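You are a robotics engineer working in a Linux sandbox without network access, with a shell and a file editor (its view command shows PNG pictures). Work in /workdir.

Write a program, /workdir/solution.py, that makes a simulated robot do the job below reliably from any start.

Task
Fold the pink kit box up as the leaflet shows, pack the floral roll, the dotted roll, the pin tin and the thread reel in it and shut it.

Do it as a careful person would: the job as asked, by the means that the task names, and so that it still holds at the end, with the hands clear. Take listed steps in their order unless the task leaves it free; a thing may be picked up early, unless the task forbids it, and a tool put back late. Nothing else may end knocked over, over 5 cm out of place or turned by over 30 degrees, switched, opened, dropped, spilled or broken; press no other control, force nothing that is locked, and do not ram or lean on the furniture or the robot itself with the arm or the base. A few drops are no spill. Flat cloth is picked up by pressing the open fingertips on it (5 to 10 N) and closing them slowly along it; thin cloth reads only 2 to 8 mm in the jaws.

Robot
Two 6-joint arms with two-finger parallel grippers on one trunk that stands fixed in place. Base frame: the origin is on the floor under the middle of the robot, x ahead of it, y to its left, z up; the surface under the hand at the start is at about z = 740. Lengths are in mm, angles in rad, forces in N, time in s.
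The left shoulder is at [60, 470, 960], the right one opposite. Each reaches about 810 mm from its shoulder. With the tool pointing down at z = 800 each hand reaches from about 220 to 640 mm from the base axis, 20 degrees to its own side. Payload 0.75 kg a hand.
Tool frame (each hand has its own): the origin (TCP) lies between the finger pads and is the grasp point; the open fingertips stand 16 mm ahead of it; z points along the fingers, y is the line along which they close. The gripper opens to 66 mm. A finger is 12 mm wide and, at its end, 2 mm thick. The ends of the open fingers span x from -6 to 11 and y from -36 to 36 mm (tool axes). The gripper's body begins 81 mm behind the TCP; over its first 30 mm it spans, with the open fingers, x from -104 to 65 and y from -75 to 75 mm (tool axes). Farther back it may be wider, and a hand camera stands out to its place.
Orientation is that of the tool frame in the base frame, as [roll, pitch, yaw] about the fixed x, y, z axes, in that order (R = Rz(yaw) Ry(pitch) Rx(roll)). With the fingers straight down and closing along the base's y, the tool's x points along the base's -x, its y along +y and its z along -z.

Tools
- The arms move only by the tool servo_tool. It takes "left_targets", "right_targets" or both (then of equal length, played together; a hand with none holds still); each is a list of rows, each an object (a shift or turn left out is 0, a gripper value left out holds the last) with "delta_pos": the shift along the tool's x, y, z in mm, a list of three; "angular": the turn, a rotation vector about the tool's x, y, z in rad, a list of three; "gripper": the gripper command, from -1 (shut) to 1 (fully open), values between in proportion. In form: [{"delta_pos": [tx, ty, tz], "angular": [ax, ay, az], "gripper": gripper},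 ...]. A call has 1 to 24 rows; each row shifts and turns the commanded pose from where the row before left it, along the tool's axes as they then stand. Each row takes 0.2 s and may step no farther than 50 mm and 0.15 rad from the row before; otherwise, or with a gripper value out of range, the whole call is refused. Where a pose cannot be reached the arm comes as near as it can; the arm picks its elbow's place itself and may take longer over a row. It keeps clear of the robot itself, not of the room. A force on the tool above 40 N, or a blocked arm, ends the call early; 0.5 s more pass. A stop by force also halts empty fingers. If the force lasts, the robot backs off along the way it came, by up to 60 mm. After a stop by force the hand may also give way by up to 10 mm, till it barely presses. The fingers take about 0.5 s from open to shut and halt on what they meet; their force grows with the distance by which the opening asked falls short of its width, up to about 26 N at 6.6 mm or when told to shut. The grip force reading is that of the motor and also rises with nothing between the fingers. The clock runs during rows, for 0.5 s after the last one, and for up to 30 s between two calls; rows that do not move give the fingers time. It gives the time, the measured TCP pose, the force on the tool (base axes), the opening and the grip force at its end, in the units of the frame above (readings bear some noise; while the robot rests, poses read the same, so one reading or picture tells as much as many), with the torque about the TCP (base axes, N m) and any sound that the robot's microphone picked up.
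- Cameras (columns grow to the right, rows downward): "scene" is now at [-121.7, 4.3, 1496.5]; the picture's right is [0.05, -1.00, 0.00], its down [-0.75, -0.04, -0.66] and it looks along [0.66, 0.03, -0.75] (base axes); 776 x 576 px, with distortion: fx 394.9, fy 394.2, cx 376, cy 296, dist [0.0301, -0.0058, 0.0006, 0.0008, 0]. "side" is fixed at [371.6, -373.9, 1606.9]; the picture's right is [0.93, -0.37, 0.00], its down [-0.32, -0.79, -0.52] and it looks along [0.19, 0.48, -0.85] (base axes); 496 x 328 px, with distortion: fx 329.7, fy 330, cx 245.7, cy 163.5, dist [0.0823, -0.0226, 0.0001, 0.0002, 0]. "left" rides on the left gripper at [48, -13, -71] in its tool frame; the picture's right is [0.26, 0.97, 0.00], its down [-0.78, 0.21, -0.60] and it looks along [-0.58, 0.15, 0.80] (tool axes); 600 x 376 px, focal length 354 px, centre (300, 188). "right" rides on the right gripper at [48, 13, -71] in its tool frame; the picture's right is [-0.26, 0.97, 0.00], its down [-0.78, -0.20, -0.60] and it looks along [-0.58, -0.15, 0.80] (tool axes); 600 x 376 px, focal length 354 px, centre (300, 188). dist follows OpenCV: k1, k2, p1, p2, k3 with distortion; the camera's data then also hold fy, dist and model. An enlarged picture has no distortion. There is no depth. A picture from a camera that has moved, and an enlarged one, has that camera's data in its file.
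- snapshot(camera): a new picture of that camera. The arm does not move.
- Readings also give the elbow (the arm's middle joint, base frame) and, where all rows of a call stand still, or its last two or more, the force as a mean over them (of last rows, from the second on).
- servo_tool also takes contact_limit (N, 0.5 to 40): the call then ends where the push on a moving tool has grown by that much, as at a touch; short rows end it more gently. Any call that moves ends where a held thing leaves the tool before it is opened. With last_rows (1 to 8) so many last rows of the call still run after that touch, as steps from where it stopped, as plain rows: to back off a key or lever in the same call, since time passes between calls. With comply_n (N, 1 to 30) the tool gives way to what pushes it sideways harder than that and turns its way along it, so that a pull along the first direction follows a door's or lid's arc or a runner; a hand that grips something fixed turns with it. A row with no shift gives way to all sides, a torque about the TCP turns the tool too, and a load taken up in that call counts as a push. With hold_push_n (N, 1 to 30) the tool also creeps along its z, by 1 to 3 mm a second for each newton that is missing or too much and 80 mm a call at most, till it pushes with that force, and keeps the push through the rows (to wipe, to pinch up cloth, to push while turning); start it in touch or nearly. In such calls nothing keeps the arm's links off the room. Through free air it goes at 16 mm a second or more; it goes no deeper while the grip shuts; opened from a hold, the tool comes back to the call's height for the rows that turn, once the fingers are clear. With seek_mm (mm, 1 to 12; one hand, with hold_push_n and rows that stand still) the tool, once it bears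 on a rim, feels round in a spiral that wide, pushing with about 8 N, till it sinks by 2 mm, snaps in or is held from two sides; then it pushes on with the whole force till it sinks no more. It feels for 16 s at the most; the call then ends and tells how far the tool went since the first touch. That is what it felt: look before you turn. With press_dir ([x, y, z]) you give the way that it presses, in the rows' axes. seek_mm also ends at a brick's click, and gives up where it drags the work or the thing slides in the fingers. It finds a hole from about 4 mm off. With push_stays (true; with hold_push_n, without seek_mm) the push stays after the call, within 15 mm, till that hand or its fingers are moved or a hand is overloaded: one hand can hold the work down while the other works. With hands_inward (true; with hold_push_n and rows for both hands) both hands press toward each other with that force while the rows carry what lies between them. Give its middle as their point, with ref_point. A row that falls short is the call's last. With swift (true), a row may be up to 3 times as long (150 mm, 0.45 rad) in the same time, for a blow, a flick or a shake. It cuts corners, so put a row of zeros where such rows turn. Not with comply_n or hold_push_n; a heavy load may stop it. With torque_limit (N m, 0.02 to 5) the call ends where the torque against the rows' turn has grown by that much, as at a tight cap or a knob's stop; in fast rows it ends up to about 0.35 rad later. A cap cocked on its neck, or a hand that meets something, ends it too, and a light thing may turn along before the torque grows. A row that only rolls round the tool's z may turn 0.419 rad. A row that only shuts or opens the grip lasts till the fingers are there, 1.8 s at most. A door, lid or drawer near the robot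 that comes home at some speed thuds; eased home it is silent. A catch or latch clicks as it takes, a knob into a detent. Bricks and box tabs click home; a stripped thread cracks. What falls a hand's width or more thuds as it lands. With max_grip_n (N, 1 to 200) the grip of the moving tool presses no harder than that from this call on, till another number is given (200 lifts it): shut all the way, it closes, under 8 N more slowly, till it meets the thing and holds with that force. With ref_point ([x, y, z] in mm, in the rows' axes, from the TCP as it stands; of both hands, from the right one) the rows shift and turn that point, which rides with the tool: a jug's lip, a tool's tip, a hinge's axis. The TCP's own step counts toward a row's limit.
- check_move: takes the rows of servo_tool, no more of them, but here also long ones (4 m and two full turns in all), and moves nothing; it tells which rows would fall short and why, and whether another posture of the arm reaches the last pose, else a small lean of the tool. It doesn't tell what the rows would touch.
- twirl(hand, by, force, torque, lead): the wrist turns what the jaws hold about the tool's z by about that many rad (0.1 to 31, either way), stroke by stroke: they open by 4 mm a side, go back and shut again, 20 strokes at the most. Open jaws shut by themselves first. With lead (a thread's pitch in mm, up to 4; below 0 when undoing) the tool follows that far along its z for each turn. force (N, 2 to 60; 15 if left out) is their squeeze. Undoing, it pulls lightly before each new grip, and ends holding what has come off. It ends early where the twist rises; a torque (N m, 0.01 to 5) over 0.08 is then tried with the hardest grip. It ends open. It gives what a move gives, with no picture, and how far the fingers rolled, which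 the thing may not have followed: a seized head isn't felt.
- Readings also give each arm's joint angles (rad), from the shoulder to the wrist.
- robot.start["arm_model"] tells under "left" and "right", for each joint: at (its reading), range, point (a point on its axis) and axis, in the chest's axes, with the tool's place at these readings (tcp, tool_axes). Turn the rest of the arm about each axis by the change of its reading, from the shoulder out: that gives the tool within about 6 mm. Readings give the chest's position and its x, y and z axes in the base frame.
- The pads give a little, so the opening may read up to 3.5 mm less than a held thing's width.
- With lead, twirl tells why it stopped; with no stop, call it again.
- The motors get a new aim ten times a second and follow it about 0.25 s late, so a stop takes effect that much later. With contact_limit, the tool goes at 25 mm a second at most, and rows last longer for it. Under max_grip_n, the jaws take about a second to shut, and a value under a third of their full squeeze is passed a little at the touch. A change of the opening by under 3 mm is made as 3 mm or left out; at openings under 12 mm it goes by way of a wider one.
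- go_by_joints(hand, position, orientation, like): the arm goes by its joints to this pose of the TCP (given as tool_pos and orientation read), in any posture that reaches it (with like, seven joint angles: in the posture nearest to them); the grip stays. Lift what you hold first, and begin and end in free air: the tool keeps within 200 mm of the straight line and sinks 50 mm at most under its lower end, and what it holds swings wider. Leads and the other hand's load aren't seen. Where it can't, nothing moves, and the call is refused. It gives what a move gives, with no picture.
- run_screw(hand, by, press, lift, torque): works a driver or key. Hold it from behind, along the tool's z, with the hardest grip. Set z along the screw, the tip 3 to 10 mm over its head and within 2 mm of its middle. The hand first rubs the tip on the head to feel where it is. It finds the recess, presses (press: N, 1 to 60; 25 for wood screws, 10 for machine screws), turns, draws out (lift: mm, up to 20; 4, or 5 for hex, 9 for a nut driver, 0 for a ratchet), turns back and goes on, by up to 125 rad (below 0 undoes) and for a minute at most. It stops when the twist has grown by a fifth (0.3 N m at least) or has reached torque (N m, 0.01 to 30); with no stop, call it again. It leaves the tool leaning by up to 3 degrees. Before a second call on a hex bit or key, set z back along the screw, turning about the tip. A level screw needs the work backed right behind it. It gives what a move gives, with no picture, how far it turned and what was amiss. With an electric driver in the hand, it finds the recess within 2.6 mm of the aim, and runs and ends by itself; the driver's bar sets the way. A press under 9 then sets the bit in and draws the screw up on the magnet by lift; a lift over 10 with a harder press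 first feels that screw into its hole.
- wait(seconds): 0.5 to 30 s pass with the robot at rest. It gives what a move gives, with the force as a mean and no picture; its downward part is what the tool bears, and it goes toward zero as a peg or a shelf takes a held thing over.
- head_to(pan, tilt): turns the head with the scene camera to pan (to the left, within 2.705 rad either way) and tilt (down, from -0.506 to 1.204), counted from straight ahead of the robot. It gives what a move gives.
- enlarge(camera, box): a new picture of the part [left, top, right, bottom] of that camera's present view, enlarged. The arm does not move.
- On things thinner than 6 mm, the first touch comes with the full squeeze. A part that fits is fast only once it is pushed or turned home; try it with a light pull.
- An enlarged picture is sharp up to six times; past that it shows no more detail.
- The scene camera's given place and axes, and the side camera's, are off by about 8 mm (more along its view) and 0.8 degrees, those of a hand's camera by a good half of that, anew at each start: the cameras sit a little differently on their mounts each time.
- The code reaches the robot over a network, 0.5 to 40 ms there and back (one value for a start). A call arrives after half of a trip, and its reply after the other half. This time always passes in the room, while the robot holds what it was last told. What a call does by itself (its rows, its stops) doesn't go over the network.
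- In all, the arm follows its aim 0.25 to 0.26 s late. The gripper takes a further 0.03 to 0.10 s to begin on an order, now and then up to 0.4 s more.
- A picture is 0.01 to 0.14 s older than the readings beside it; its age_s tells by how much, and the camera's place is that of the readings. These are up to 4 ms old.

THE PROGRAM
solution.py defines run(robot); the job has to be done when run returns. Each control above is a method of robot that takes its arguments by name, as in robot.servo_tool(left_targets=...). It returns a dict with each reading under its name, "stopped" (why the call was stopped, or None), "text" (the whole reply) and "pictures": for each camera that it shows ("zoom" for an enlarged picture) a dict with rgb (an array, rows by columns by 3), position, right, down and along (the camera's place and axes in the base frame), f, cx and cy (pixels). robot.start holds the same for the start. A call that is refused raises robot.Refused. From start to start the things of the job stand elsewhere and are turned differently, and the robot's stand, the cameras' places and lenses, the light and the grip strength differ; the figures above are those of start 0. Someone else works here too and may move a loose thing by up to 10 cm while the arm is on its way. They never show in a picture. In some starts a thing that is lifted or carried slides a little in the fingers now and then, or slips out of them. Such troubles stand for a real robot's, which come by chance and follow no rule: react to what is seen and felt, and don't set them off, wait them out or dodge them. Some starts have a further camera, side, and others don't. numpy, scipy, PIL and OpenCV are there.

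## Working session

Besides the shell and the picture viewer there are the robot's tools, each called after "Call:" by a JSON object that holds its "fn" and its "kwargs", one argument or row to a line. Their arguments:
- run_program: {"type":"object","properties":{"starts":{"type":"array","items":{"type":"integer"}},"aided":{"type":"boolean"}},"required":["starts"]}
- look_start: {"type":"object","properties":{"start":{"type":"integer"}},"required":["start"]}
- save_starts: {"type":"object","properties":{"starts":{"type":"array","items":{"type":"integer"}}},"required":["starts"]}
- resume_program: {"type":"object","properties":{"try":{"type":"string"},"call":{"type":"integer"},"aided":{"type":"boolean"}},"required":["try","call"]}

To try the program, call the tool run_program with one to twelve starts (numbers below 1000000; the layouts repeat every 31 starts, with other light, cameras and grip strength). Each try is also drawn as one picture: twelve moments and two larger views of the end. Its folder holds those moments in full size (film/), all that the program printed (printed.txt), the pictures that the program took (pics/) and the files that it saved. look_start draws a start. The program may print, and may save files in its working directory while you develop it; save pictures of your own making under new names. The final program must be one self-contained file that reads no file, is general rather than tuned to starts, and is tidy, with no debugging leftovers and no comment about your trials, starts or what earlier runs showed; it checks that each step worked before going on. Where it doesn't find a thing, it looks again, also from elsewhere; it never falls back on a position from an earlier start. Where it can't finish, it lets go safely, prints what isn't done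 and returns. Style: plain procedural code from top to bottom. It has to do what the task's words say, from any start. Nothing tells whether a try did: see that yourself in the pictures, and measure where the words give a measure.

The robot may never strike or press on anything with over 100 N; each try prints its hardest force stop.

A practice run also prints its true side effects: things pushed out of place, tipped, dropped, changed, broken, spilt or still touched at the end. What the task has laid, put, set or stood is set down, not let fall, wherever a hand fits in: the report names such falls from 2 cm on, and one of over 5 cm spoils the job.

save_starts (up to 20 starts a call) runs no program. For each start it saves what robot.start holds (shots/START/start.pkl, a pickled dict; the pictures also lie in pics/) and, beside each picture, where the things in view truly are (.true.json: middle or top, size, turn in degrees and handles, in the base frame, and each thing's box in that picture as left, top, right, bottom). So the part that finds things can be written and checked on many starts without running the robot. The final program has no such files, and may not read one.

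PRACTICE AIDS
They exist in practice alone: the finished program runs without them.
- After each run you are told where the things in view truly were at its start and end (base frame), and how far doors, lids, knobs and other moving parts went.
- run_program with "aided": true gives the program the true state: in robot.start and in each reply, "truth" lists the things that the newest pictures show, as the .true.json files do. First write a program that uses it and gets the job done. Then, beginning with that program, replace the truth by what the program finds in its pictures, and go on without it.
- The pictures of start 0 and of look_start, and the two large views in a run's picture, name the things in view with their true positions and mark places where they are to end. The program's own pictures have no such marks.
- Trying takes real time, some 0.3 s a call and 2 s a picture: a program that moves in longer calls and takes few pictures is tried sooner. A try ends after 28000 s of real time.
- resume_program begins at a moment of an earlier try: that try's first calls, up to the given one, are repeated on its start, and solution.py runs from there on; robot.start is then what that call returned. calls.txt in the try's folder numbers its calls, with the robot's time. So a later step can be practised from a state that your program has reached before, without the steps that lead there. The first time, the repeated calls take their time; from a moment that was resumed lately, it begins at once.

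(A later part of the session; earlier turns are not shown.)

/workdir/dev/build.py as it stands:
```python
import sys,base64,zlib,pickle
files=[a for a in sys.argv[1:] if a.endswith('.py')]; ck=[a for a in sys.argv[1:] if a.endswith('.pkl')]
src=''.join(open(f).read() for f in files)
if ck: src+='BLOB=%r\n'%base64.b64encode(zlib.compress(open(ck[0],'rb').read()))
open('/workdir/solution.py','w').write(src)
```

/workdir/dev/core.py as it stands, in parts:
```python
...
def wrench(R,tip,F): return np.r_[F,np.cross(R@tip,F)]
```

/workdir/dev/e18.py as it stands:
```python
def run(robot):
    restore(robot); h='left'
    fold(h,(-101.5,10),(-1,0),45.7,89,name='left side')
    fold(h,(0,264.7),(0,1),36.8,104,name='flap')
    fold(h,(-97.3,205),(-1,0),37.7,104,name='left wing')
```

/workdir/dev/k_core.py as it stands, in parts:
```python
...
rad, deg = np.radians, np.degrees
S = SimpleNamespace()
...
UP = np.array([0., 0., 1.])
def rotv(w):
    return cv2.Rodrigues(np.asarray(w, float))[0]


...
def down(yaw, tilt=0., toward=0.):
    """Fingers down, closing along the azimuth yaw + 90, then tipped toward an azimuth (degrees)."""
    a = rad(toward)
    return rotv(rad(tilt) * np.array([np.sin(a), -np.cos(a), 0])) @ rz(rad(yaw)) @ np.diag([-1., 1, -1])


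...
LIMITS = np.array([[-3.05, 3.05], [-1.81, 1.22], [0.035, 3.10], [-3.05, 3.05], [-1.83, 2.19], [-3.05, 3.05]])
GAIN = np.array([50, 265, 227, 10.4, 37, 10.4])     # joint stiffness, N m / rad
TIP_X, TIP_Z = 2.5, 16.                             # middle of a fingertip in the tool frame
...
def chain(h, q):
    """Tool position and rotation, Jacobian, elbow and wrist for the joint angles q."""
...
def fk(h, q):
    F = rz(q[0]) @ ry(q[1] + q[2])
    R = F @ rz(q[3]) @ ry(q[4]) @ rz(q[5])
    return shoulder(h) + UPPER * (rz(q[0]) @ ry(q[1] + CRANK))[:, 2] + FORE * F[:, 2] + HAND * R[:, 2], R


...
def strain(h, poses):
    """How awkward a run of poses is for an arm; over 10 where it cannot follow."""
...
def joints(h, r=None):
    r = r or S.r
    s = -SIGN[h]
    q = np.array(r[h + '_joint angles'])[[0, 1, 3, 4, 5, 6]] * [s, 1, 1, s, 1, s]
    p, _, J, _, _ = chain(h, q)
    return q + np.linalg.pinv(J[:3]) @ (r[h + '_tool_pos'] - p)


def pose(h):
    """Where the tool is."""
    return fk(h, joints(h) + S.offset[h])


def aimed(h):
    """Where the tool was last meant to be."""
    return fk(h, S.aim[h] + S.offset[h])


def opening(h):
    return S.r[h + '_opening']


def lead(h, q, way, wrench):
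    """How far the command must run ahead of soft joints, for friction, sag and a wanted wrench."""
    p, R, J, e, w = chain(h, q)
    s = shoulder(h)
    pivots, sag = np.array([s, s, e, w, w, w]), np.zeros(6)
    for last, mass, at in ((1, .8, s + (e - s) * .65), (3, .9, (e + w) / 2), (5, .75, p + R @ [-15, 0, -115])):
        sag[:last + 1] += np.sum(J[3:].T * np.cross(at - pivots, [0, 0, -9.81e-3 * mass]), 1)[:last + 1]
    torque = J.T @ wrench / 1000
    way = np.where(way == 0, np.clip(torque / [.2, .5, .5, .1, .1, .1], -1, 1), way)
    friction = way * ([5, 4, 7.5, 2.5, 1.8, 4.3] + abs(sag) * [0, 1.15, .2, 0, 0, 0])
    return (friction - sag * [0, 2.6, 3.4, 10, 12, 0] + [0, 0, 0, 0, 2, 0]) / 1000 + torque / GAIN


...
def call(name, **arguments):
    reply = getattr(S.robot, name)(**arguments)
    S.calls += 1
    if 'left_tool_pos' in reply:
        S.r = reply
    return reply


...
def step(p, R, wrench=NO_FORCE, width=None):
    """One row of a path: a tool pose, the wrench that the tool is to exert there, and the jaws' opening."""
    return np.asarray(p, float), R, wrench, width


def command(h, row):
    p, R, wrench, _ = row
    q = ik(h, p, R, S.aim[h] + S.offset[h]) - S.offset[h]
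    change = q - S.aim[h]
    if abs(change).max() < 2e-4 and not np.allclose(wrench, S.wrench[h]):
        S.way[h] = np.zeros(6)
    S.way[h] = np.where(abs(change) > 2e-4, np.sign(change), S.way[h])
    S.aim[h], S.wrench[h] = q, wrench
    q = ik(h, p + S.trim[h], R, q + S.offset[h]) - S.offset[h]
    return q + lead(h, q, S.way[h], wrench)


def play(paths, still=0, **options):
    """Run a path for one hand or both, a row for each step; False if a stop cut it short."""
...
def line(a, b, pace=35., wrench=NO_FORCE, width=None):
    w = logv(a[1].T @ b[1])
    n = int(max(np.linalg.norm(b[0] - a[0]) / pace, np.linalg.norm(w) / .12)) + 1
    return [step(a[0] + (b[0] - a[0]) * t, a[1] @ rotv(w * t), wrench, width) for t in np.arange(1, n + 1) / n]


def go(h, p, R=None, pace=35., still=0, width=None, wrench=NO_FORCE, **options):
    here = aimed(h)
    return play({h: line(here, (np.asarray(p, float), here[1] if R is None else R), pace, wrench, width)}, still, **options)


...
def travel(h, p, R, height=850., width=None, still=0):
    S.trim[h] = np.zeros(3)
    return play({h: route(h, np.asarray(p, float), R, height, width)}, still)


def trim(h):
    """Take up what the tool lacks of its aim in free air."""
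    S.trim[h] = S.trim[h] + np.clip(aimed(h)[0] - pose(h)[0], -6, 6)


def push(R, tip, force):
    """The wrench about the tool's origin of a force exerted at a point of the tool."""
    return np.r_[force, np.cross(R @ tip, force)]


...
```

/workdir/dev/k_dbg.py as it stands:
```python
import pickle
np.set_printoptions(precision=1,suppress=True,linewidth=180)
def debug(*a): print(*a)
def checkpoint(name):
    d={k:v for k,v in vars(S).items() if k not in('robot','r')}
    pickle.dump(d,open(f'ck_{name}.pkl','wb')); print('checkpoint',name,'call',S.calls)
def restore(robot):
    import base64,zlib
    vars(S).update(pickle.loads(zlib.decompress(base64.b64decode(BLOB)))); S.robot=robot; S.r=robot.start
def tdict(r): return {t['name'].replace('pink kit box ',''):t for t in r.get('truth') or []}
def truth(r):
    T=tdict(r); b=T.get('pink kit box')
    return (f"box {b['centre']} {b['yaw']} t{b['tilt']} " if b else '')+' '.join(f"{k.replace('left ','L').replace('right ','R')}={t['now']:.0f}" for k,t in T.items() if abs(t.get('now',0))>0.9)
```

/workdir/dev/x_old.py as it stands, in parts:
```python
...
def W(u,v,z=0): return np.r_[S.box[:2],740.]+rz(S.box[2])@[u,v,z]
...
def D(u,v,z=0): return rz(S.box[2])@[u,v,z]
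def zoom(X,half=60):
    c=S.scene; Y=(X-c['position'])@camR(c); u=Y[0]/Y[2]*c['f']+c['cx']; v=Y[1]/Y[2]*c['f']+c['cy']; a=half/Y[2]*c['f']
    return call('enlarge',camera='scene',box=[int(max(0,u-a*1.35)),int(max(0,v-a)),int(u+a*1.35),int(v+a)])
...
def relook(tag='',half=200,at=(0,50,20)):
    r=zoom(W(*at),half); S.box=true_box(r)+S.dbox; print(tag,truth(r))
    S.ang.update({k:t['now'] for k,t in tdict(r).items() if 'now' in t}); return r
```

Call:
{"fn": "resume_program", "kwargs": {
  "try": "runs/019_start23",
  "call": 39,
  "aided": true
}}

```text
start 23: the program ran to its end; ended at 165 s after 79 calls; force stops 2, the hardest at 48 N; side effects: none; picture: runs/023_start23/film.png
truly, at the start (base frame, mm): pink kit box middle [433.0, 218.0, 741.0], turned -5.0 degrees; floral roll middle [382.0, -68.0, 754.0], turned -16.0 degrees; pink kit box inside top [433.0, 220.0, 743.0], turned -5.0 degrees; dotted roll middle [484.0, -190.0, 754.0], turned 75.0 degrees; pin tin middle [279.0, -169.0, 750.0], turned -100.0 degrees; thread reel middle [299.0, -107.0, 757.0], turned 174.0 degrees; pink kit box left front ear middle [301.0, 127.0, 741.0], turned to -0.0 degrees (shut 90.0, open 0.0); pink kit box inner wall middle [421.0, 68.0, 741.0], turned to 0.0 degrees (shut 90.0, open 0.0); pink kit box left side middle [309.0, 228.0, 741.0], turned to 0.0 degrees (shut 90.0, open 0.0); pink kit box wall top middle [423.0, 94.0, 741.0], turned to -0.0 degrees (shut 90.0, open 0.0); pink kit box front wall middle [425.0, 119.0, 741.0], turned to -0.0 degrees (shut 90.0, open 0.0); pink kit box left back ear middle [317.0, 327.0, 741.0], turned to 0.0 degrees (shut 90.0, open 0.0); pink kit box right front ear middle [548.0, 107.0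, 741.0], turned to -0.0 degrees (shut 90.0, open 0.0); pink kit box back wall middle [440.0, 317.0, 741.0], turned to -0.0 degrees (shut 90.0, open 0.0)
truly, at the end (base frame, mm): pink kit box middle [467.0, 188.0, 742.0], turned -12.0 degrees; floral roll middle [382.0, -68.0, 754.0], turned -16.0 degrees; pink kit box inside top [468.0, 190.0, 743.0], turned -12.0 degrees; dotted roll middle [484.0, -190.0, 754.0], turned 75.0 degrees; pin tin middle [279.0, -169.0, 750.0], turned -100.0 degrees; thread reel middle [299.0, -107.0, 757.0], turned 174.0 degrees; pink kit box left lid wing middle [395.0, 403.0, 744.0], turned to 7.3 degrees (shut 90.0, open 0.0); pink kit box left back ear middle [366.0, 310.0, 745.0], turned to 0.5 degrees (shut 90.0, open 0.0); pink kit box lid middle [506.0, 377.0, 741.0], turned to 0.0 degrees (shut 90.0, open 0.0); pink kit box lid flap middle [524.0, 465.0, 742.0], turned to 0.6 degrees (shut 90.0, open 0.0); pink kit box back wall middle [487.0, 285.0, 742.0], turned to -0.0 degrees (shut 90.0, open 0.0); pink kit box left side middle [346.0, 213.0, 745.0], turned to 7.6 degrees (shut 90.0, open 0.0); pink kit box right lid wing middle [619.0, 357.0, 742.0], turned to 0.1 degrees (shut 90.0, open 0.0); pink kit box right back ear middle [609.0, 260.0, 742.0], turned to 0.0 degrees (shut 90.0, open 0.0); pink kit box left front ear middle [326.0, 113.0, 745.0], turned to 0.3 degrees (shut 90.0, open 0.0); pink kit box right side middle [589.0, 163.0, 742.0], turned to 0.0 degrees (shut 90.0, open 0.0)
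truly, parts that move: pink kit box left front ear turns from 90 (shut) to 0 (open) degrees: -0 at the start, -0 to 0.3 on the way, 0.3 at the end; pink kit box inner wall turns from 90 (shut) to 0 (open) degrees: 0 at the start, 0 to 0 on the way, -0 at the end; pink kit box left side turns from 90 (shut) to 0 (open) degrees: 0 at the start, 0 to 42.9 on the way, 7.6 at the end; pink kit box wall top turns from 90 (shut) to 0 (open) degrees: -0 at the start, -0 to -0 on the way, 0 at the end; pink kit box front wall turns from 90 (shut) to 0 (open) degrees: -0 at the start, -0 to 0.1 on the way, 0.1 at the end; pink kit box left back ear turns from 90 (shut) to 0 (open) degrees: 0 at the start, 0 to 0.5 on the way, 0.5 at the end; pink kit box right front ear turns from 90 (shut) to 0 (open) degrees: -0 at the start, -0 to -0 on the way, -0 at the end; pink kit box back wall turns from 90 (shut) to 0 (open) degrees: -0 at the start, -0.1 to 0.1 on the way, -0 at the end
left side cost 1.2
   pressed t-2.6 w65.4 g0 l3.5 s1.9 z21 I(1.1 1.2) 
   settled t-2.6 w65.4 g0 l6.4 s-0.1 z26 I(1.1 1.2) 
   closed t-2.6 w55.3 g7 l6.2 s-3.2 z23 I(2.1 0.9) 
   unload t-1.3 w55.3 g7 l5.6 s0.4 z27 I(1.7 0.9) 
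   squeezed t-1.4 w55.1 g16 l6.0 s0.8 z27 I(1.6 1.0) 
   lift t7.0 w54.5 g14 l11.9 s-4.9 z29 I(1.3 0.9) 
   lift t15.0 w54.0 g13 l12.2 s-2.1 z29 I(-0.9 1.1) 
   *lift t20.4 w53.4 g11 l14.5 s-2.3 z30 I(-1.5 1.0)  Lside=28
   *bite a=16 w=55.8 t-2.6 w54.9 g7 l6.3 s-2.1 z24 I(-3.8 0.9)  Lside=8
   *stroke a=55 w=51.3 t25.1 w51.7 g13 l13.9 s-1.4 z29 I(-7.9 1.4)  Lside=43
STOP stopped in row 1 (left hand): the force on the tool passed its limit at 48 N (the readings are from after the stop); the commanded pose is now the measured one
   *bite a=39 w=47.1 t-2.5 w52.2 g7 l5.7 s-3.3 z25 I(-5.3 1.0)  Lside=10
STOP stopped in row 7 (left hand): the force on the tool passed its limit at 41 N (the readings are from after the stop); the commanded pose is now the measured one
   *stroke a=80 w=38.9 t14.5 w59.9 g0 l-1.9 s0.7 z5 I(-16.4 1.0) 0 Lside=13
   *bite a=65 w=31.1 t-2.7 w23.8 g3 l13.6 s-4.9 z33 I(2.2 1.7) 0 
   *stroke a=92 w=14.9 t12.3 w0.0 g9 l3.3 s1.6 z16 I(-7.8 1.0) 0 
after box [457.0, 204.0, 742.0] -12.0 t0 Lside=7
flap cost 0.6
   pressed t-3.0 w53.8 g0 l-1.3 s5.0 z23 I(-0.4 -0.1) 
   settled t-3.5 w55.7 g3 l16.5 s3.8 z29 I(-2.2 0.7) 
   closed t-3.6 w53.2 g5 l15.2 s-4.2 z12 I(0.0 0.8) 
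   unload t-2.4 w48.6 g3 l2.1 s-2.8 z23 I(-5.1 0.4) 
   squeezed t-2.3 w48.6 g2 l2.3 s-3.1 z24 I(-5.1 0.4) 
   lift t5.0 w46.9 g0 l5.0 s-6.3 z12 I(-6.9 0.4) 
   lift t11.8 w46.5 g0 l6.5 s-4.8 z15 I(-10.7 0.5) 
   *lift t16.4 w45.8 g0 l8.3 s-1.8 z27 I(-10.7 0.7) 0 Lside=8
after box [456.0, 190.0, 742.0] -11.0 t0 Lside=8
left wing cost 1.6
   pressed t-4.6 w54.3 g0 l3.8 s3.3 z22 I(0.8 2.0) 
   settled t-4.8 w55.3 g0 l7.2 s-1.5 z29 I(-0.2 2.1) 
   closed t-3.6 w46.7 g5 l20.6 s-3.0 z34 I(8.0 0.1) 
   unload t-2.8 w42.2 g3 l6.1 s0.8 z28 I(4.8 -0.3) 
   squeezed t-2.8 w42.2 g3 l7.0 s0.9 z28 I(4.8 -0.3) 
   lift t6.1 w41.6 g2 l10.5 s1.8 z23 I(5.1 -0.1) 
   lift t14.6 w41.2 g0 l12.5 s1.3 z24 I(3.3 0.3) 
   *lift t20.4 w40.9 g0 l13.2 s0.4 z27 I(2.0 0.5) 0 Llid wing=27 Lside=8
after box [467.0, 188.0, 742.0] -12.0 t0 Llid wing=7 Lside=8
```

```bash
cd /workdir/dev; cat > e19.py <<'E'
def run(robot):
    restore(robot); h='left'; log=[]; rng=np.random.default_rng(0)
    def rec(tag):
        log.append((tag,S.cmd[h].copy(),S.aim[h].copy(),joints(h),np.r_[S.r[h+'_force'],S.r[h+'_ft_torque']],S.r['clock']))
    for k,(u,v,tilt) in enumerate(((-60,0,0),(60,20,20),(-60,220,0))):
        R=down(0,tilt,0); tip=np.array([TIP_X,0,TIP_Z]); p=W(u,v,3)-R@tip
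        travel(h,p+20*UP,R,width=0); go(h,p+3*UP,still=2); rec((k,'free')); call('wait',seconds=2); rec((k,'free2'))
        for F in ([0,0,0],[0,0,-5],[0,0,-10],[0,0,-15],[3,0,-15],[-3,0,-15],[0,3,-15],[0,-3,-15],[0,0,-15],[0,0,-10],[0,0,-5],[0,0,0]):
            play({h:[step(p,R,push(R,tip,np.array(F,float)))]}); rec((k,F))
            if F==[0,0,-15] or F==[0,3,-15]: call('wait',seconds=2); rec((k,'wait'))
        go(h,p+20*UP); rec((k,'free'))
    pickle.dump(log,open('log.pkl','wb'))
E
python3 build.py k_core.py k_dbg.py vis1.py x_old.py x_fold2.py e19.py ck23.pkl
```

```text
(no output)
```

Call:
{"fn": "resume_program", "kwargs": {
  "try": "runs/019_start23",
  "call": 39
}}

```text
start 23: the program ran to its end; ended at 140 s after 57 calls; force stops 0; side effects: none; picture: runs/024_start23/film.png
truly, at the start (base frame, mm): pink kit box middle [433.0, 218.0, 741.0], turned -5.0 degrees; floral roll middle [382.0, -68.0, 754.0], turned -16.0 degrees; pink kit box inside top [433.0, 220.0, 743.0], turned -5.0 degrees; dotted roll middle [484.0, -190.0, 754.0], turned 75.0 degrees; pin tin middle [279.0, -169.0, 750.0], turned -100.0 degrees; thread reel middle [299.0, -107.0, 757.0], turned 174.0 degrees; pink kit box left front ear middle [301.0, 127.0, 741.0], turned to -0.0 degrees (shut 90.0, open 0.0); pink kit box inner wall middle [421.0, 68.0, 741.0], turned to 0.0 degrees (shut 90.0, open 0.0); pink kit box left side middle [309.0, 228.0, 741.0], turned to 0.0 degrees (shut 90.0, open 0.0); pink kit box wall top middle [423.0, 94.0, 741.0], turned to -0.0 degrees (shut 90.0, open 0.0); pink kit box front wall middle [425.0, 119.0, 741.0], turned to -0.0 degrees (shut 90.0, open 0.0); pink kit box left back ear middle [317.0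, 327.0, 741.0], turned to 0.0 degrees (shut 90.0, open 0.0); pink kit box right front ear middle [548.0, 107.0, 741.0], turned to -0.0 degrees (shut 90.0, open 0.0); pink kit box back wall middle [440.0, 317.0, 741.0], turned to -0.0 degrees (shut 90.0, open 0.0)
truly, at the end (base frame, mm): pink kit box middle [432.0, 219.0, 742.0], turned -4.0 degrees; floral roll middle [382.0, -68.0, 754.0], turned -16.0 degrees; pink kit box inside top [433.0, 221.0, 743.0], turned -4.0 degrees; dotted roll middle [484.0, -190.0, 754.0], turned 75.0 degrees; pin tin middle [279.0, -169.0, 750.0], turned -100.0 degrees; thread reel middle [299.0, -107.0, 757.0], turned 174.0 degrees; pink kit box lid middle [448.0, 412.0, 742.0], turned to 0.0 degrees (shut 90.0, open 0.0); pink kit box left lid wing middle [334.0, 424.0, 742.0], turned to 0.1 degrees (shut 90.0, open 0.0); pink kit box lid flap middle [455.0, 501.0, 742.0], turned to 0.1 degrees (shut 90.0, open 0.0); pink kit box back wall middle [440.0, 318.0, 742.0], turned to -0.0 degrees (shut 90.0, open 0.0); pink kit box left back ear middle [317.0, 327.0, 742.0], turned to 0.0 degrees (shut 90.0, open 0.0); pink kit box right lid wing middle [562.0, 406.0, 742.0], turned to 0.0 degrees (shut 90.0, open 0.0); pink kit box right back ear middle [564.0, 308.0, 742.0], turned to 0.0 degrees (shut 90.0, open 0.0); pink kit box left side middle [309.0, 229.0, 742.0], turned to 0.0 degrees (shut 90.0, open 0.0); pink kit box right side middle [556.0, 209.0, 742.0], turned to 0.0 degrees (shut 90.0, open 0.0); pink kit box front wall middle [425.0, 120.0, 742.0], turned to 0.0 degrees (shut 90.0, open 0.0)
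truly, parts that move: pink kit box left front ear turns from 90 (shut) to 0 (open) degrees: -0 at the start, -0 to -0 on the way, 0 at the end; pink kit box inner wall turns from 90 (shut) to 0 (open) degrees: 0 at the start, 0 to 0 on the way, -0 at the end; pink kit box left side turns from 90 (shut) to 0 (open) degrees: 0 at the start, 0 to 0 on the way, 0 at the end; pink kit box wall top turns from 90 (shut) to 0 (open) degrees: -0 at the start, -0 to -0 on the way, -0 at the end; pink kit box front wall turns from 90 (shut) to 0 (open) degrees: -0 at the start, -0 to -0 on the way, 0 at the end; pink kit box left back ear turns from 90 (shut) to 0 (open) degrees: 0 at the start, 0 to 0 on the way, 0 at the end; pink kit box right front ear turns from 90 (shut) to 0 (open) degrees: -0 at the start, -0 to -0 on the way, 0 at the end; pink kit box back wall turns from 90 (shut) to 0 (open) degrees: -0 at the start, -0 to -0 on the way, -0 at the end
```

```bash
cd /workdir/dev; cat > a10.py <<'E'
exec(open('k_core.py').read()); exec(open('k_dbg.py').read())
import glob
log=pickle.load(open(sorted(glob.glob('../runs/*/log.pkl'))[-1],'rb'))
np.set_printoptions(precision=2,linewidth=200)
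T=[];E=[];K=[]
for tag,c,a,q,f,t in log:
    p,R,J,_,_=chain('left',q); tau=J.T@np.r_[-f[:3],-f[3:]*1000]/1000
    T.append(tau);E.append(c-q);K.append(tag[0])
    print(str(tag).ljust(20),np.round(-f[:3],1),np.round((c-q)*1000).astype(int),tau,np.round(p-fk('left',a)[0],1))
T,E,K=map(np.array,(T,E,K))
for j in range(6):
    A=np.c_[E[:,j],np.eye(3)[K]]; x=np.linalg.lstsq(A,T[:,j],rcond=None)[0]; print(j,x,np.std(A@x-T[:,j]))
E
python3 a10.py
```

```text
(0, 'free')          [-1.1  0.5 -2.4] [ 0 -4  0  0 -2 -2] [-0.1   1.1   0.87 -0.06  0.13 -0.01] [-1.3 -2.   0.9]
(0, 'free2')         [-0.9  0.6 -1.9] [ 0 -4  0  0 -2 -2] [-0.02  0.89  0.74 -0.01  0.12 -0.01] [-1.3 -2.   0.9]
(0, [0, 0, 0])       [-0.9 -0.1 -4.6] [ 0 -3  0  2 -3 -2] [-0.24  1.88  1.07 -0.09  0.01 -0.01] [-1.5 -1.8  1.2]
(0, [0, 0, -5])      [  1.1   1.2 -10. ] [ 5  5  4  4 -4  2] [ 0.58  4.07  1.95  0.38 -0.01  0.06] [-1.5 -1.8  1.2]
(0, [0, 0, -10])     [ -0.2   2.  -17.8] [ 5 13  6  6 -4  2] [ 0.59  7.37  3.98  0.31  0.13 -0.01] [-1.4 -1.7  1.2]
(0, [0, 0, -15])     [  4.2  -0.7 -20.6] [ 6 19 13  6 -9  4] [ 0.79  7.46  2.33  0.4  -0.93  0.02] [-1.4 -1.7  1.2]
(0, 'wait')          [  2.5  -0.4 -20.4] [ 6 19 13  4 -9  4] [ 0.51  7.72  2.98  0.26 -0.58 -0.02] [-1.4 -1.7  1.2]
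(0, [3, 0, -15])     [  7.    3.1 -20.8] [ 27  17   9  27 -22   4] [ 2.52  7.33  2.18  1.23 -1.15  0.16] [-1.3 -1.9  1.1]
(0, [-3, 0, -15])    [ -6.8  -2.  -20.3] [-17  22  17 -14   9   2] [-2.19  9.12  5.84 -0.9   0.88 -0.1 ] [-1.4 -1.5  1.4]
(0, [0, 3, -15])     [  3.9   8.3 -19.7] [32 20 17 30  4  1] [3.4  8.25 4.59 1.57 0.22 0.16] [-1.  -1.   1.2]
(0, 'wait')          [  3.3   7.3 -21. ] [32 20 17 26  4  1] [2.93 8.77 4.81 1.39 0.22 0.17] [-0.8 -0.7  1.2]
(0, [0, -3, -15])    [ -1.   -8.  -23.9] [-26  18   9 -21 -20  -4] [-2.57  8.52  2.65 -1.17 -1.17 -0.19] [-0.8 -0.5  1.3]
(0, [0, 0, -15])     [  1.4  -0.  -21.7] [ 1 19 13 10 -9 -1] [ 0.29  8.34  3.57  0.22 -0.5   0.05] [-0.7 -0.6  1.2]
(0, 'wait')          [  1.8   1.2 -23.8] [ 2 19 13  5 -9 -1] [ 0.82  9.2   4.09  0.41 -0.49 -0.  ] [-0.7 -0.6  1.2]
(0, [0, 0, -10])     [  2.   -0.9 -16.5] [ 3 12  9  4 -8 -1] [ 0.16  6.09  2.17  0.18 -0.63  0.04] [-0.8 -0.7  1.2]
(0, [0, 0, -5])      [ -0.3   0.2 -15.6] [ 3  4  5  1 -6  0] [-0.04  6.06  2.89  0.09 -0.29  0.03] [-0.8 -0.7  1.2]
(0, [0, 0, 0])       [ 0.7 -0.6 -0.9] [  2 -16  -6   1  -6  -1] [ 0.    0.13 -0.26 -0.01 -0.24 -0.02] [-0.6 -0.6  1.3]
(0, 'free')          [0.9 0.1 3.4] [  2 -31 -15   1  -1  -1] [ 0.18 -1.4  -0.88  0.11 -0.03  0.07] [-0.8 -0.5 -0.1]
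(1, 'free')          [ 5.1 -3.2 -2.2] [  3  -7 -14   7  -6  -3] [-0.24 -0.23 -1.96  0.08 -1.16 -0.01] [0.6 0.5 0.4]
(1, 'free2')         [ 4.7 -2.6 -1.6] [  3  -7 -14   7  -6  -3] [-0.03 -0.36 -1.82  0.13 -0.99 -0.03] [0.6 0.5 0.4]
(1, [0, 0, 0])       [ 6.7 -3.9 -5.9] [  3  -3 -12   8  -9  -6] [-0.15  1.21 -1.72  0.09 -1.33 -0.02] [ 1.8 -0.2  3.2]
(1, [0, 0, -5])      [-3.6  1.2 -9.3] [ -2   6  10 -14   1   6] [-0.3   5.27  3.88 -0.48  0.93 -0.03] [ 2.1 -0.1  3.2]
(1, [0, 0, -10])     [ -3.6  -0.  -14.2] [ -4  16  16 -16   7   6] [-0.76  7.65  5.   -0.73  1.05 -0.07] [2.1 0.1 3.1]
(1, [0, 0, -15])     [ -5.1   1.8 -17.5] [ -7  26  22 -15  14   6] [-0.35  9.74  6.79 -0.74  1.67 -0.03] [2.1 0.3 3.1]
(1, 'wait')          [ -3.    0.2 -19.1] [ -7  26  22 -15  14   6] [-0.53 10.06  6.21 -0.71  1.31 -0.03] [2.1 0.3 3.1]
(1, [3, 0, -15])     [  0.7   3.  -16.8] [12 23 17  8  3 -3] [ 1.39  8.38  4.72 -0.06  0.93  0.08] [2.1 0.1 2.9]
(1, [-3, 0, -15])    [ -7.8   0.6 -16.1] [-27  29  27 -26  18   1] [-1.4   9.31  7.02 -0.99  1.78 -0.11] [0.8 0.4 3. ]
(1, [0, 3, -15])     [ -2.    7.3 -16.7] [30 28 24  0 15  7] [2.68 9.49 6.79 0.08 2.18 0.1 ] [-0.4 -0.1  3.1]
(1, 'wait')          [ -1.9   7.3 -17.8] [30 28 24 -1 15  7] [ 2.72 10.01  7.04  0.03  2.2   0.08] [-0.3  0.1  3.1]
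(1, [0, -3, -15])    [ -3.9  -6.2 -21.6] [-37  26  18 -25 -11  -4] [-3.46 10.47  5.52 -1.46  0.3  -0.17] [-0.4  0.4  3.2]
(1, [0, 0, -15])     [ -3.3   0.7 -17.5] [-5 28 21 -5  3 -1] [-0.47  9.32  5.96 -0.58  1.32  0.05] [-0.4  0.2  3.2]
(1, 'wait')          [ -2.5   1.1 -18.2] [-5 28 21 -5  3 -1] [-0.1   9.55  5.93 -0.51  1.28  0.03] [-0.4  0.2  3.2]
(1, [0, 0, -10])     [ -1.    0.5 -15.9] [-3 18 16 -1 -3  3] [-0.06  8.07  4.65 -0.34  0.86  0.08] [-0.4  0.1  3.1]
(1, [0, 0, -5])      [  0.8  -0.  -15.3] [-2  9  6  2 -2 -1] [ 0.1   7.22  3.57 -0.26  0.33  0.06] [-0.4 -0.1  3. ]
(1, [0, 0, 0])       [ 3.1 -0.8 -3.2] [  1 -13  -9   6  -8  -1] [ 0.36  0.9  -0.45  0.16 -0.42  0.02] [-0.2 -0.4  3.2]
(1, 'free')          [-3.4  3.   3.6] [  1 -33  -1  -6  -5  13] [ 0.51 -0.87  0.87  0.07  0.81  0.02] [-0.5  0.8 -0.2]
(2, 'free')          [-1.3  0.6 -1.6] [ 2 -7 -2 -2 -1  1] [ 0.21  0.72  0.77  0.01  0.17 -0.04] [-1.7  1.2 -1.2]
(2, 'free2')         [-0.6  0.5 -3.2] [ 2 -7 -2 -2 -1  1] [ 0.2   1.12  0.72  0.    0.03 -0.05] [-1.7  1.2 -1.2]
(2, [0, 0, 0])       [ 1.4  0.1 -5.4] [ 2 -3 -2 -2 -7  1] [ 0.09  1.47  0.16 -0.01 -0.38 -0.02] [-2.   1.   0.2]
(2, [0, 0, -5])      [  0.9  -0.9 -12.5] [-3  3  2  1 -7 -3] [-0.32  3.87  1.41 -0.03 -0.41  0.04] [-1.9  1.1  0.1]
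(2, [0, 0, -10])     [  3.3  -0.1 -16.4] [-3 10  4  2 -7 -3] [ 0.07  4.85  1.12  0.04 -0.76 -0.02] [-1.9  1.2  0.1]
(2, [0, 0, -15])     [  0.8  -0.3 -22.8] [-3 16  7  0 -7  0] [-0.03  7.38  3.12 -0.03 -0.43 -0.05] [-1.8  1.3  0. ]
(2, 'wait')          [  1.4  -0.6 -23.5] [-3 16  7  0 -7  0] [-0.11  7.39  2.86 -0.04 -0.65 -0.05] [-1.8  1.3  0. ]
(2, [3, 0, -15])     [  5.8  -0.4 -25.1] [  1  14   0   3 -23  -2] [-0.04  6.87  0.97  0.02 -1.7   0.07] [-1.7  1.2 -0.1]
(2, [-3, 0, -15])    [ -4.6   0.4 -17.9] [-6 20 12 -3 15  0] [ 0.09  7.05  5.03 -0.06  0.93 -0.08] [-2.   1.3  0.2]
(2, [0, 3, -15])     [  0.8   7.4 -18.9] [25 18  6 19 -4  3] [ 2.4   6.31  2.9   1.03 -0.15  0.07] [-2.   2.5  0.1]
(2, 'wait')          [  1.7   6.2 -17.8] [26 18  6 15 -4  3] [ 2.06  5.73  2.27  0.84 -0.34  0.03] [-1.9  2.9  0.1]
(2, [0, -3, -15])    [ -0.7  -8.8 -20.6] [-35  18   5 -26  -6  -4] [-2.78  6.73  3.12 -1.21 -0.27 -0.16] [-1.7  2.2  0.3]
(2, [0, 0, -15])     [ -0.8  -0.2 -17.5] [-6 18  5  8 -6 -3] [-0.21  5.92  3.02  0.12 -0.05  0.12] [-2.1  1.6  0.2]
(2, 'wait')          [ -1.1   0.2 -16.9] [-3 18  5 -2 -5  4] [-0.    5.73  3.01  0.08 -0.05  0.04] [-2.1  1.6  0.2]
(2, [0, 0, -10])     [  0.3   0.5 -10.1] [-2 12  2 -3 -6  4] [0.12 3.47 1.62 0.12 0.02 0.05] [-2.2  1.5  0.3]
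(2, [0, 0, -5])      [-2.  -0.7 -7.4] [-2  5 -1 -6 -3  4] [-0.25  2.81  1.99 -0.13  0.28 -0.03] [-2.2  1.5  0.2]
(2, [0, 0, 0])       [0.6 0.6 1.7] [ -2 -13 -11  -1  -6   4] [ 0.19 -0.71 -0.55  0.07 -0.13  0.02] [-2.9  1.   0.2]
(2, 'free')          [ 0.9 -0.2  3.6] [ -3 -26 -16  -2   1   4] [-0.11 -1.34 -0.99  0.04 -0.12  0.07] [-0.4  1.1 -0.3]
0 [89.14  0.01  0.08  0.15] 0.3004456016397837
1 [219.48   3.79   3.62   2.59] 1.0471294715682493
2 [214.95   1.05   1.47   1.48] 0.6089815226866804
3 [45.65  0.01 -0.12  0.06] 0.16442210531533616
4 [80.58  0.21  0.53  0.16] 0.3878599441569407
5 [ 4.9   0.02 -0.01 -0.  ] 0.07258179662744664
```

```bash
cd /workdir/dev; cat > a11.py <<'E'
exec(open('k_core.py').read()); exec(open('k_dbg.py').read())
import glob
log=pickle.load(open('../runs/024_start23/log.pkl','rb'))
np.set_printoptions(precision=2,linewidth=200)
for tag,c,a,q,f,t in log[:18]: print(str(tag).ljust(20),-f[:3],-f[3:],np.round((c-q)*1000).astype(int))
for name,L in (('pos',None),('L30',30),('L100',100),('L200',200),('L500',500)):
    A=[];b=[]
    for tag,c,a,q,f,t in log:
        p,R,J,_,_=chain('left',q); e=c-q
        if L is None: M=np.linalg.pinv(J[:3].T/1000)
        else:
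            Jt=np.c_[J[:3].T/1000,J[3:].T]; lam=np.diag([0,0,0,1,1,1])*(200/L)**2
            M=np.linalg.solve(Jt.T@Jt+lam,Jt.T)[:3]
        A.append(np.c_[M*e,np.kron(np.eye(3)[tag[0]],np.eye(3))]); b.append(-f[:3])
    A=np.vstack(A);b=np.concatenate(b); x=np.linalg.lstsq(A,b,rcond=None)[0]; s=np.std(A@x-b); print(name,x[:6],s,s*np.sqrt(np.diag(np.linalg.inv(A.T@A)))[:6])
E
python3 a11.py; python3 - <<'E'
import pickle
s=pickle.load(open('/workdir/shots/0/start.pkl','rb'))
print({k:v for k,v in s.items() if k not in('pictures','text','arm_model')})
print(s['arm_model'])
E
```

```text
(0, 'free')          [-1.1  0.5 -2.4] [-0.08 -0.05  0.01] [ 0 -4  0  0 -2 -2]
(0, 'free2')         [-0.9  0.6 -1.9] [-0.05 -0.06  0.01] [ 0 -4  0  0 -2 -2]
(0, [0, 0, 0])       [-0.9 -0.1 -4.6] [-0.06 -0.06  0.01] [ 0 -3  0  2 -3 -2]
(0, [0, 0, -5])      [  1.1   1.2 -10. ] [ 0.16  0.01 -0.07] [ 5  5  4  4 -4  2]
(0, [0, 0, -10])     [ -0.2   2.  -17.8] [ 0.09 -0.08  0.01] [ 5 13  6  6 -4  2]
(0, [0, 0, -15])     [  4.2  -0.7 -20.6] [ 0.09 -0.08 -0.02] [ 6 19 13  6 -9  4]
(0, 'wait')          [  2.5  -0.4 -20.4] [ 0.11 -0.05  0.02] [ 6 19 13  4 -9  4]
(0, [3, 0, -15])     [  7.    3.1 -20.8] [ 0.03 -0.33 -0.17] [ 27  17   9  27 -22   4]
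(0, [-3, 0, -15])    [ -6.8  -2.  -20.3] [-0.01  0.23  0.1 ] [-17  22  17 -14   9   2]
(0, [0, 3, -15])     [  3.9   8.3 -19.7] [ 0.22 -0.17 -0.17] [32 20 17 30  4  1]
(0, 'wait')          [  3.3   7.3 -21. ] [ 0.22 -0.14 -0.18] [32 20 17 26  4  1]
(0, [0, -3, -15])    [ -1.   -8.  -23.9] [-0.25 -0.07  0.2 ] [-26  18   9 -21 -20  -4]
(0, [0, 0, -15])     [  1.4  -0.  -21.7] [-0.03 -0.1  -0.05] [ 1 19 13 10 -9 -1]
(0, 'wait')          [  1.8   1.2 -23.8] [ 0.01 -0.2  -0.  ] [ 2 19 13  5 -9 -1]
(0, [0, 0, -10])     [  2.   -0.9 -16.5] [ 0.03 -0.11 -0.04] [ 3 12  9  4 -8 -1]
(0, [0, 0, -5])      [ -0.3   0.2 -15.6] [-0.09 -0.23 -0.03] [ 3  4  5  1 -6  0]
(0, [0, 0, 0])       [ 0.7 -0.6 -0.9] [-0.01 -0.05  0.02] [  2 -16  -6   1  -6  -1]
(0, 'free')          [0.9 0.1 3.4] [ 0.02  0.08 -0.07] [  2 -31 -15   1  -1  -1]
pos [ 81.76 206.44 175.86  90.32 127.51  -0.  ] 1.836780608714846 [1.59e+01 6.74e+00 1.41e+01 6.30e+01 1.79e+01 4.88e+17]
L30 [  75.35  206.5   175.95  106.86  127.61 1530.24] 1.8345400927892859 [  18.87    6.65   13.83   67.46   17.9  2383.54]
L100 [ 76.77 206.96 178.48  88.3  131.07 189.33] 1.8400693626440365 [ 19.93   6.6   12.85  56.68  18.98 301.72]
L200 [ 83.91 207.96 186.18  63.73 122.57  52.2 ] 1.8891730521177943 [ 20.8    6.65  10.98  53.07  20.77 132.82]
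L500 [ 94.91 203.06 184.23  28.01  51.87   2.41] 2.056940163854044 [16.17  7.23  9.28 61.34 16.66 54.8 ]
{'stopped': None, 'clock': 0.0, 'left_tool_pos': [415.6, 221.6, 997.6], 'left_orientation': [3.128, -0.019, 3.138], 'left_force': [-0.4, -1.5, 0.2], 'left_ft_torque': [0.0, 0.0, 0.01], 'left_opening': 66.1, 'left_gripper_force': 0.0, 'left_joint angles': [0.611, 0.281, 0.0, 1.405, 0.0, 1.48, 0.606], 'left_elbow': [175.0, 390.0, 1232.1], 'right_tool_pos': [321.9, -144.8, 998.8], 'right_orientation': [-3.126, -0.014, -3.137], 'right_force': [-0.8, 0.4, 0.1], 'right_ft_torque': [0.05, 0.01, -0.02], 'right_opening': 66.1, 'right_gripper_force': 0.2, 'right_joint angles': [0.892, 0.223, 0.0, 1.484, 0.002, 1.457, 0.885], 'right_elbow': [138.1, -373.1, 1238.9], 'chest position': [0.1, -0.0, 960.3], 'chest axes': [[1.0, 0.0, 0.0], [0.0, 1.0, 0.0], [0.0, 0.0, 1.0]], 'head pan, tilt': [0.051, 0.845]}
{'left': {'at': [0.60999, 0.28117, 0.0, 1.40412, -0.00017, 1.48004, 0.60598], 'range': [[-3.05433, 3.05433], [-1.81514, 1.22173], [0.0, 0.0], [0.03491, 3.10669], [-3.05433, 3.05433], [-1.8326, 2.19911], [-3.05433, 3.05433]], 'point': [[60.0, 470.0, -48.1], [60.0, 470.0, 0.0], [60.0, 470.0, 0.0], [175.1, 389.5, 271.7], [338.0, 275.7, 248.8], [419.4, 218.8, 237.4], [417.4, 220.2, 132.7]], 'axis': [[0.0, 0.0, -1.0], [0.5729, 0.8196, 0.0], [0.0, 0.0, 0.0], [0.5729, 0.8196, 0.0], [-0.8143, 0.5691, 0.1144], [0.5729, 0.8196, 0.0002], [0.0195, -0.0138, 0.9997]], 'slides': [False, False, False, False, False, False, False], 'tcp': [415.6, 221.6, 37.7], 'tool_axes': [[-0.9998, 0.003, 0.0188], [0.0033, 0.9999, 0.0138], [-0.0187, 0.0138, -0.9997]]}, 'right': {'at': [0.89256, 0.22393, 0.0, 1.48318, 0.00087, 1.45648, 0.88558], 'range': [[-3.05433, 3.05433], [-1.81514, 1.22173], [0.0, 0.0], [0.03491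, 3.10669], [-3.05433, 3.05433], [-1.8326, 2.19911], [-3.05433, 3.05433]], 'point': [[60.0, -470.0, -48.0], [60.0, -470.0, 0.0], [60.0, -470.0, 0.0], [138.2, -372.9, 279.3], [262.5, -218.6, 252.1], [324.7, -141.5, 238.6], [323.2, -143.2, 133.8]], 'axis': [[0.0, 0.0, 1.0], [-0.7787, 0.6274, 0.0], [0.0, 0.0, 0.0], [-0.7787, 0.6274, 0.0], [0.6216, 0.7715, -0.1358], [-0.7786, 0.6275, 0.0009], [-0.0144, -0.0165, -0.9998]], 'slides': [False, False, False, False, False, False, False], 'tcp': [321.9, -144.8, 38.9], 'tool_axes': [[-0.9999, -0.006, 0.0138], [-0.0063, 0.9998, -0.0164], [-0.0137, -0.0165, -0.9998]]}}
```

```bash
cd /workdir/dev
python3 - <<'E'
s=open('k_core.py').read()
s=s.replace("GAIN = np.array([50, 265, 227, 10.4, 37, 10.4]) ","GAIN = np.array([85, 250, 220, 45, 70, 20.])    ")
s=s.replace("""    way = np.where(way == 0, np.clip(torque / [.2, .5, .5, .1, .1, .1], -1, 1), way)
""","")
s=s.replace("""    if abs(change).max() < 2e-4 and not np.allclose(wrench, S.wrench[h]):
        S.way[h] = np.zeros(6)
    S.way[h] = np.where(abs(change) > 2e-4, np.sign(change), S.way[h])
""","""    if not np.allclose(wrench, S.wrench[h]):
        change = change + .1 * chain(h, q)[2].T @ (wrench - S.wrench[h]) / 1000 / GAIN
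    S.way[h] = np.clip(S.way[h] + change / 4e-4, -1, 1)
""")
open('k_core.py','w').write(s)
E
cat > x_fold2.py <<'E'
def fold(h, H, n, L, goal, d=12, skew=0, P=20, lat=3, N1=6, sq=5.5, name='', top=28, N=14, up=.4, spring=20, verbose=True):
    out = D(*n); axis = np.cross(out, UP); az = deg(np.arctan2(out[1], out[0]))
    foot = W(*H, 3) - out * d; foot0 = foot.copy()
    cost, s = min((strain(h, [(foot + 16 * UP, rotv(axis * rad(t)) @ down(az - 90 * s + skew)) for t in (0, -4, 15, 33)]), s) for s in (1, -1))
    R0 = down(az - 90 * s + skew)
    tip = lambda t, w: np.array([TIP_X, -s * (w / 2 + (2.5 if t > 0 else 0)), TIP_Z])
    def way(t, w, width=None, z=0, k=1, l=lat):
        R = rotv(axis * rad(t)) @ R0
        return step(foot + z * UP - out * (2.5 if t > 0 else 0) - R @ tip(t, w), R, push(R, tip(t, w), (-P * UP - l * out) * k), width)
    def now():
        p, R = pose(h); w = opening(h); t = deg(np.arcsin(R[:, 2] @ out))
        return p + R @ tip(t, w) + out * (2.5 if t > 0 else 0), t, w
    def show(tag):
        I, t, w = now(); I = I - foot0; f = -np.array(S.r[h + '_force'])
        if verbose: print('   %s t%.1f w%.1f g%.0f l%.0f s%.0f z%.0f I(%.1f %.1f %.1f)' % (tag, t, w, S.r[h + '_gripper_force'], -f @ out, f @ axis, -f[2], I @ out, I @ axis, I[2]), truth(zoom(W(*H, 20), 80))[33:] if tag[0] == '*' else '')
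    E = lambda a: np.array([L * np.cos(rad(a)) + 1.5 * np.sin(rad(a)) + d, L * np.sin(rad(a)) - 1.5 * np.cos(rad(a)) - 1.5])
    span = lambda a, t: E(a) @ [np.cos(rad(t)), np.sin(rad(t))]
    deep = lambda a, t: E(a) @ [-np.sin(rad(t)), np.cos(rad(t))]
    A = np.arange(0, 130, .5)
    carried = lambda a, t0, t: A[np.argmin([abs(deep(x, t) - deep(a, t0)) + 99 * (x > t + 75) for x in A])]
    wide = min(65, L + d + 7); w = wide
    print(name, 'cost %.1f' % cost)
    travel(h, *way(-8, w, z=30)[:2], width=w); go(h, *way(-8, w, z=12)[:2], pace=12, still=1); trim(h)
    play({h: [way(-8, w, z=9, k=0), way(-8, w, z=6, k=0), way(-8, w, z=5, k=.3, l=0)]}, still=1); show('outer')
    p, R = pose(h); table = (p + R @ [TIP_X, s * (w / 2 + 2.5), TIP_Z])[2]
    play({h: [way(-5, w, z=6, k=0), way(0, w, z=4, k=0), way(0, w, z=2, k=0)]}, still=1); trim(h)
    play({h: [way(0, w, k=0), way(0, w, k=.5, l=0), way(0, w, l=0)]}, still=1); show('inner')
    foot[:] = now()[0]; S.trim[h] = np.zeros(3)
    t0 = deg(np.arcsin((table + up - foot[2]) / (w + 2.5)))
    play({h: [way(t0 / 2, w), way(t0, w)]}, still=2); show('t0 %.1f' % t0)
    play({h: [way(t0, L + d, 0)]}, still=5, max_grip_n=N1); show('closed'); w0 = opening(h)
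    play({h: [way(t0, w0, w0 - sq)]}, still=1)
    play({h: [way(t0, w0)]}, still=1, max_grip_n=200); show('squeezed')
    for ts in ((-1, 1, 4, 7), (10, 13, 16), (19, 22, 25, 28)):
        play({h: [way(t, w0 - t / 15) for t in ts]}); show(('*' if ts[-1] == 28 else '') + 'lift')
    ok = S.r[h + '_gripper_force'] > 4 and opening(h) > w0 - 5
    d = w0 + .7 - L
    a = carried(0, t0, 28) - spring; t = 28; t0 += 1
    def let_go(t, w):
        foot[:] = now()[0]
        return [way(t, x, x, l=0) for x in np.linspace(opening(h), w, int((w - opening(h)) / 5) + 2)[1:]]
    while ok:
        w = min(wide, span(a, t0) + 5)
        play({h: let_go(t, wide) + [way(x, wide, l=0) for x in np.linspace(t, t0, 6)[1:]]}, still=1); show('*rest')
        foot[:] = now()[0]
        play({h: [way(t0, x, x, l=0) for x in np.arange(wide - 4, w - 6, -4)] + [way(t0, w - 5, 0)]}, still=4, max_grip_n=N1); show('*bite a=%.0f w=%.1f' % (a, span(a, t0)))
        if a > 20: a = A[np.argmin([abs(span(x, t0) - opening(h)) + 99 * (x < 10) for x in A])]
        last = a > 52
        t = goal + spring + 3 - 90 if last else top
        ts = np.linspace(t0, t, 9)[1:]; As = [carried(a, t0, x) for x in ts]
        ws = [span(x, y) for x, y in zip(As, ts)]
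        if last: ws += list(np.arange(ws[-1] - 4, span(t + 87, t), -4)) + [span(t + 87, t)]; ts = list(ts) + [t] * 20
        play({h: [way(x, y, max(12, y - 7)) for x, y in zip(ts, ws)]}, still=1, max_grip_n=N)
        if last: play({h: [way(t, ws[-1], 0)]}, still=3)
        show('*stroke a=%.0f w=%.1f' % (As[-1], ws[-1])); a = As[-1] - spring
        if last: break
        ok = S.r[h + '_gripper_force'] > 4
    w = min(65, opening(h) + 30)
    play({h: let_go(t, w) + [way(t, w, k=.4, l=0), way(t, w, k=0), way(t, w, z=5, k=0)]})
    t = min(t, max(goal - 90, 0)); play({h: line(aimed(h), way(t, w, z=20)[:2], 15) + line(way(t, w, z=20), way(t, w, z=60), 20)})
    relook('after')
E
python3 build.py k_core.py k_dbg.py vis1.py x_old.py x_fold2.py e18.py ck23.pkl
```

```text
(no output)
```

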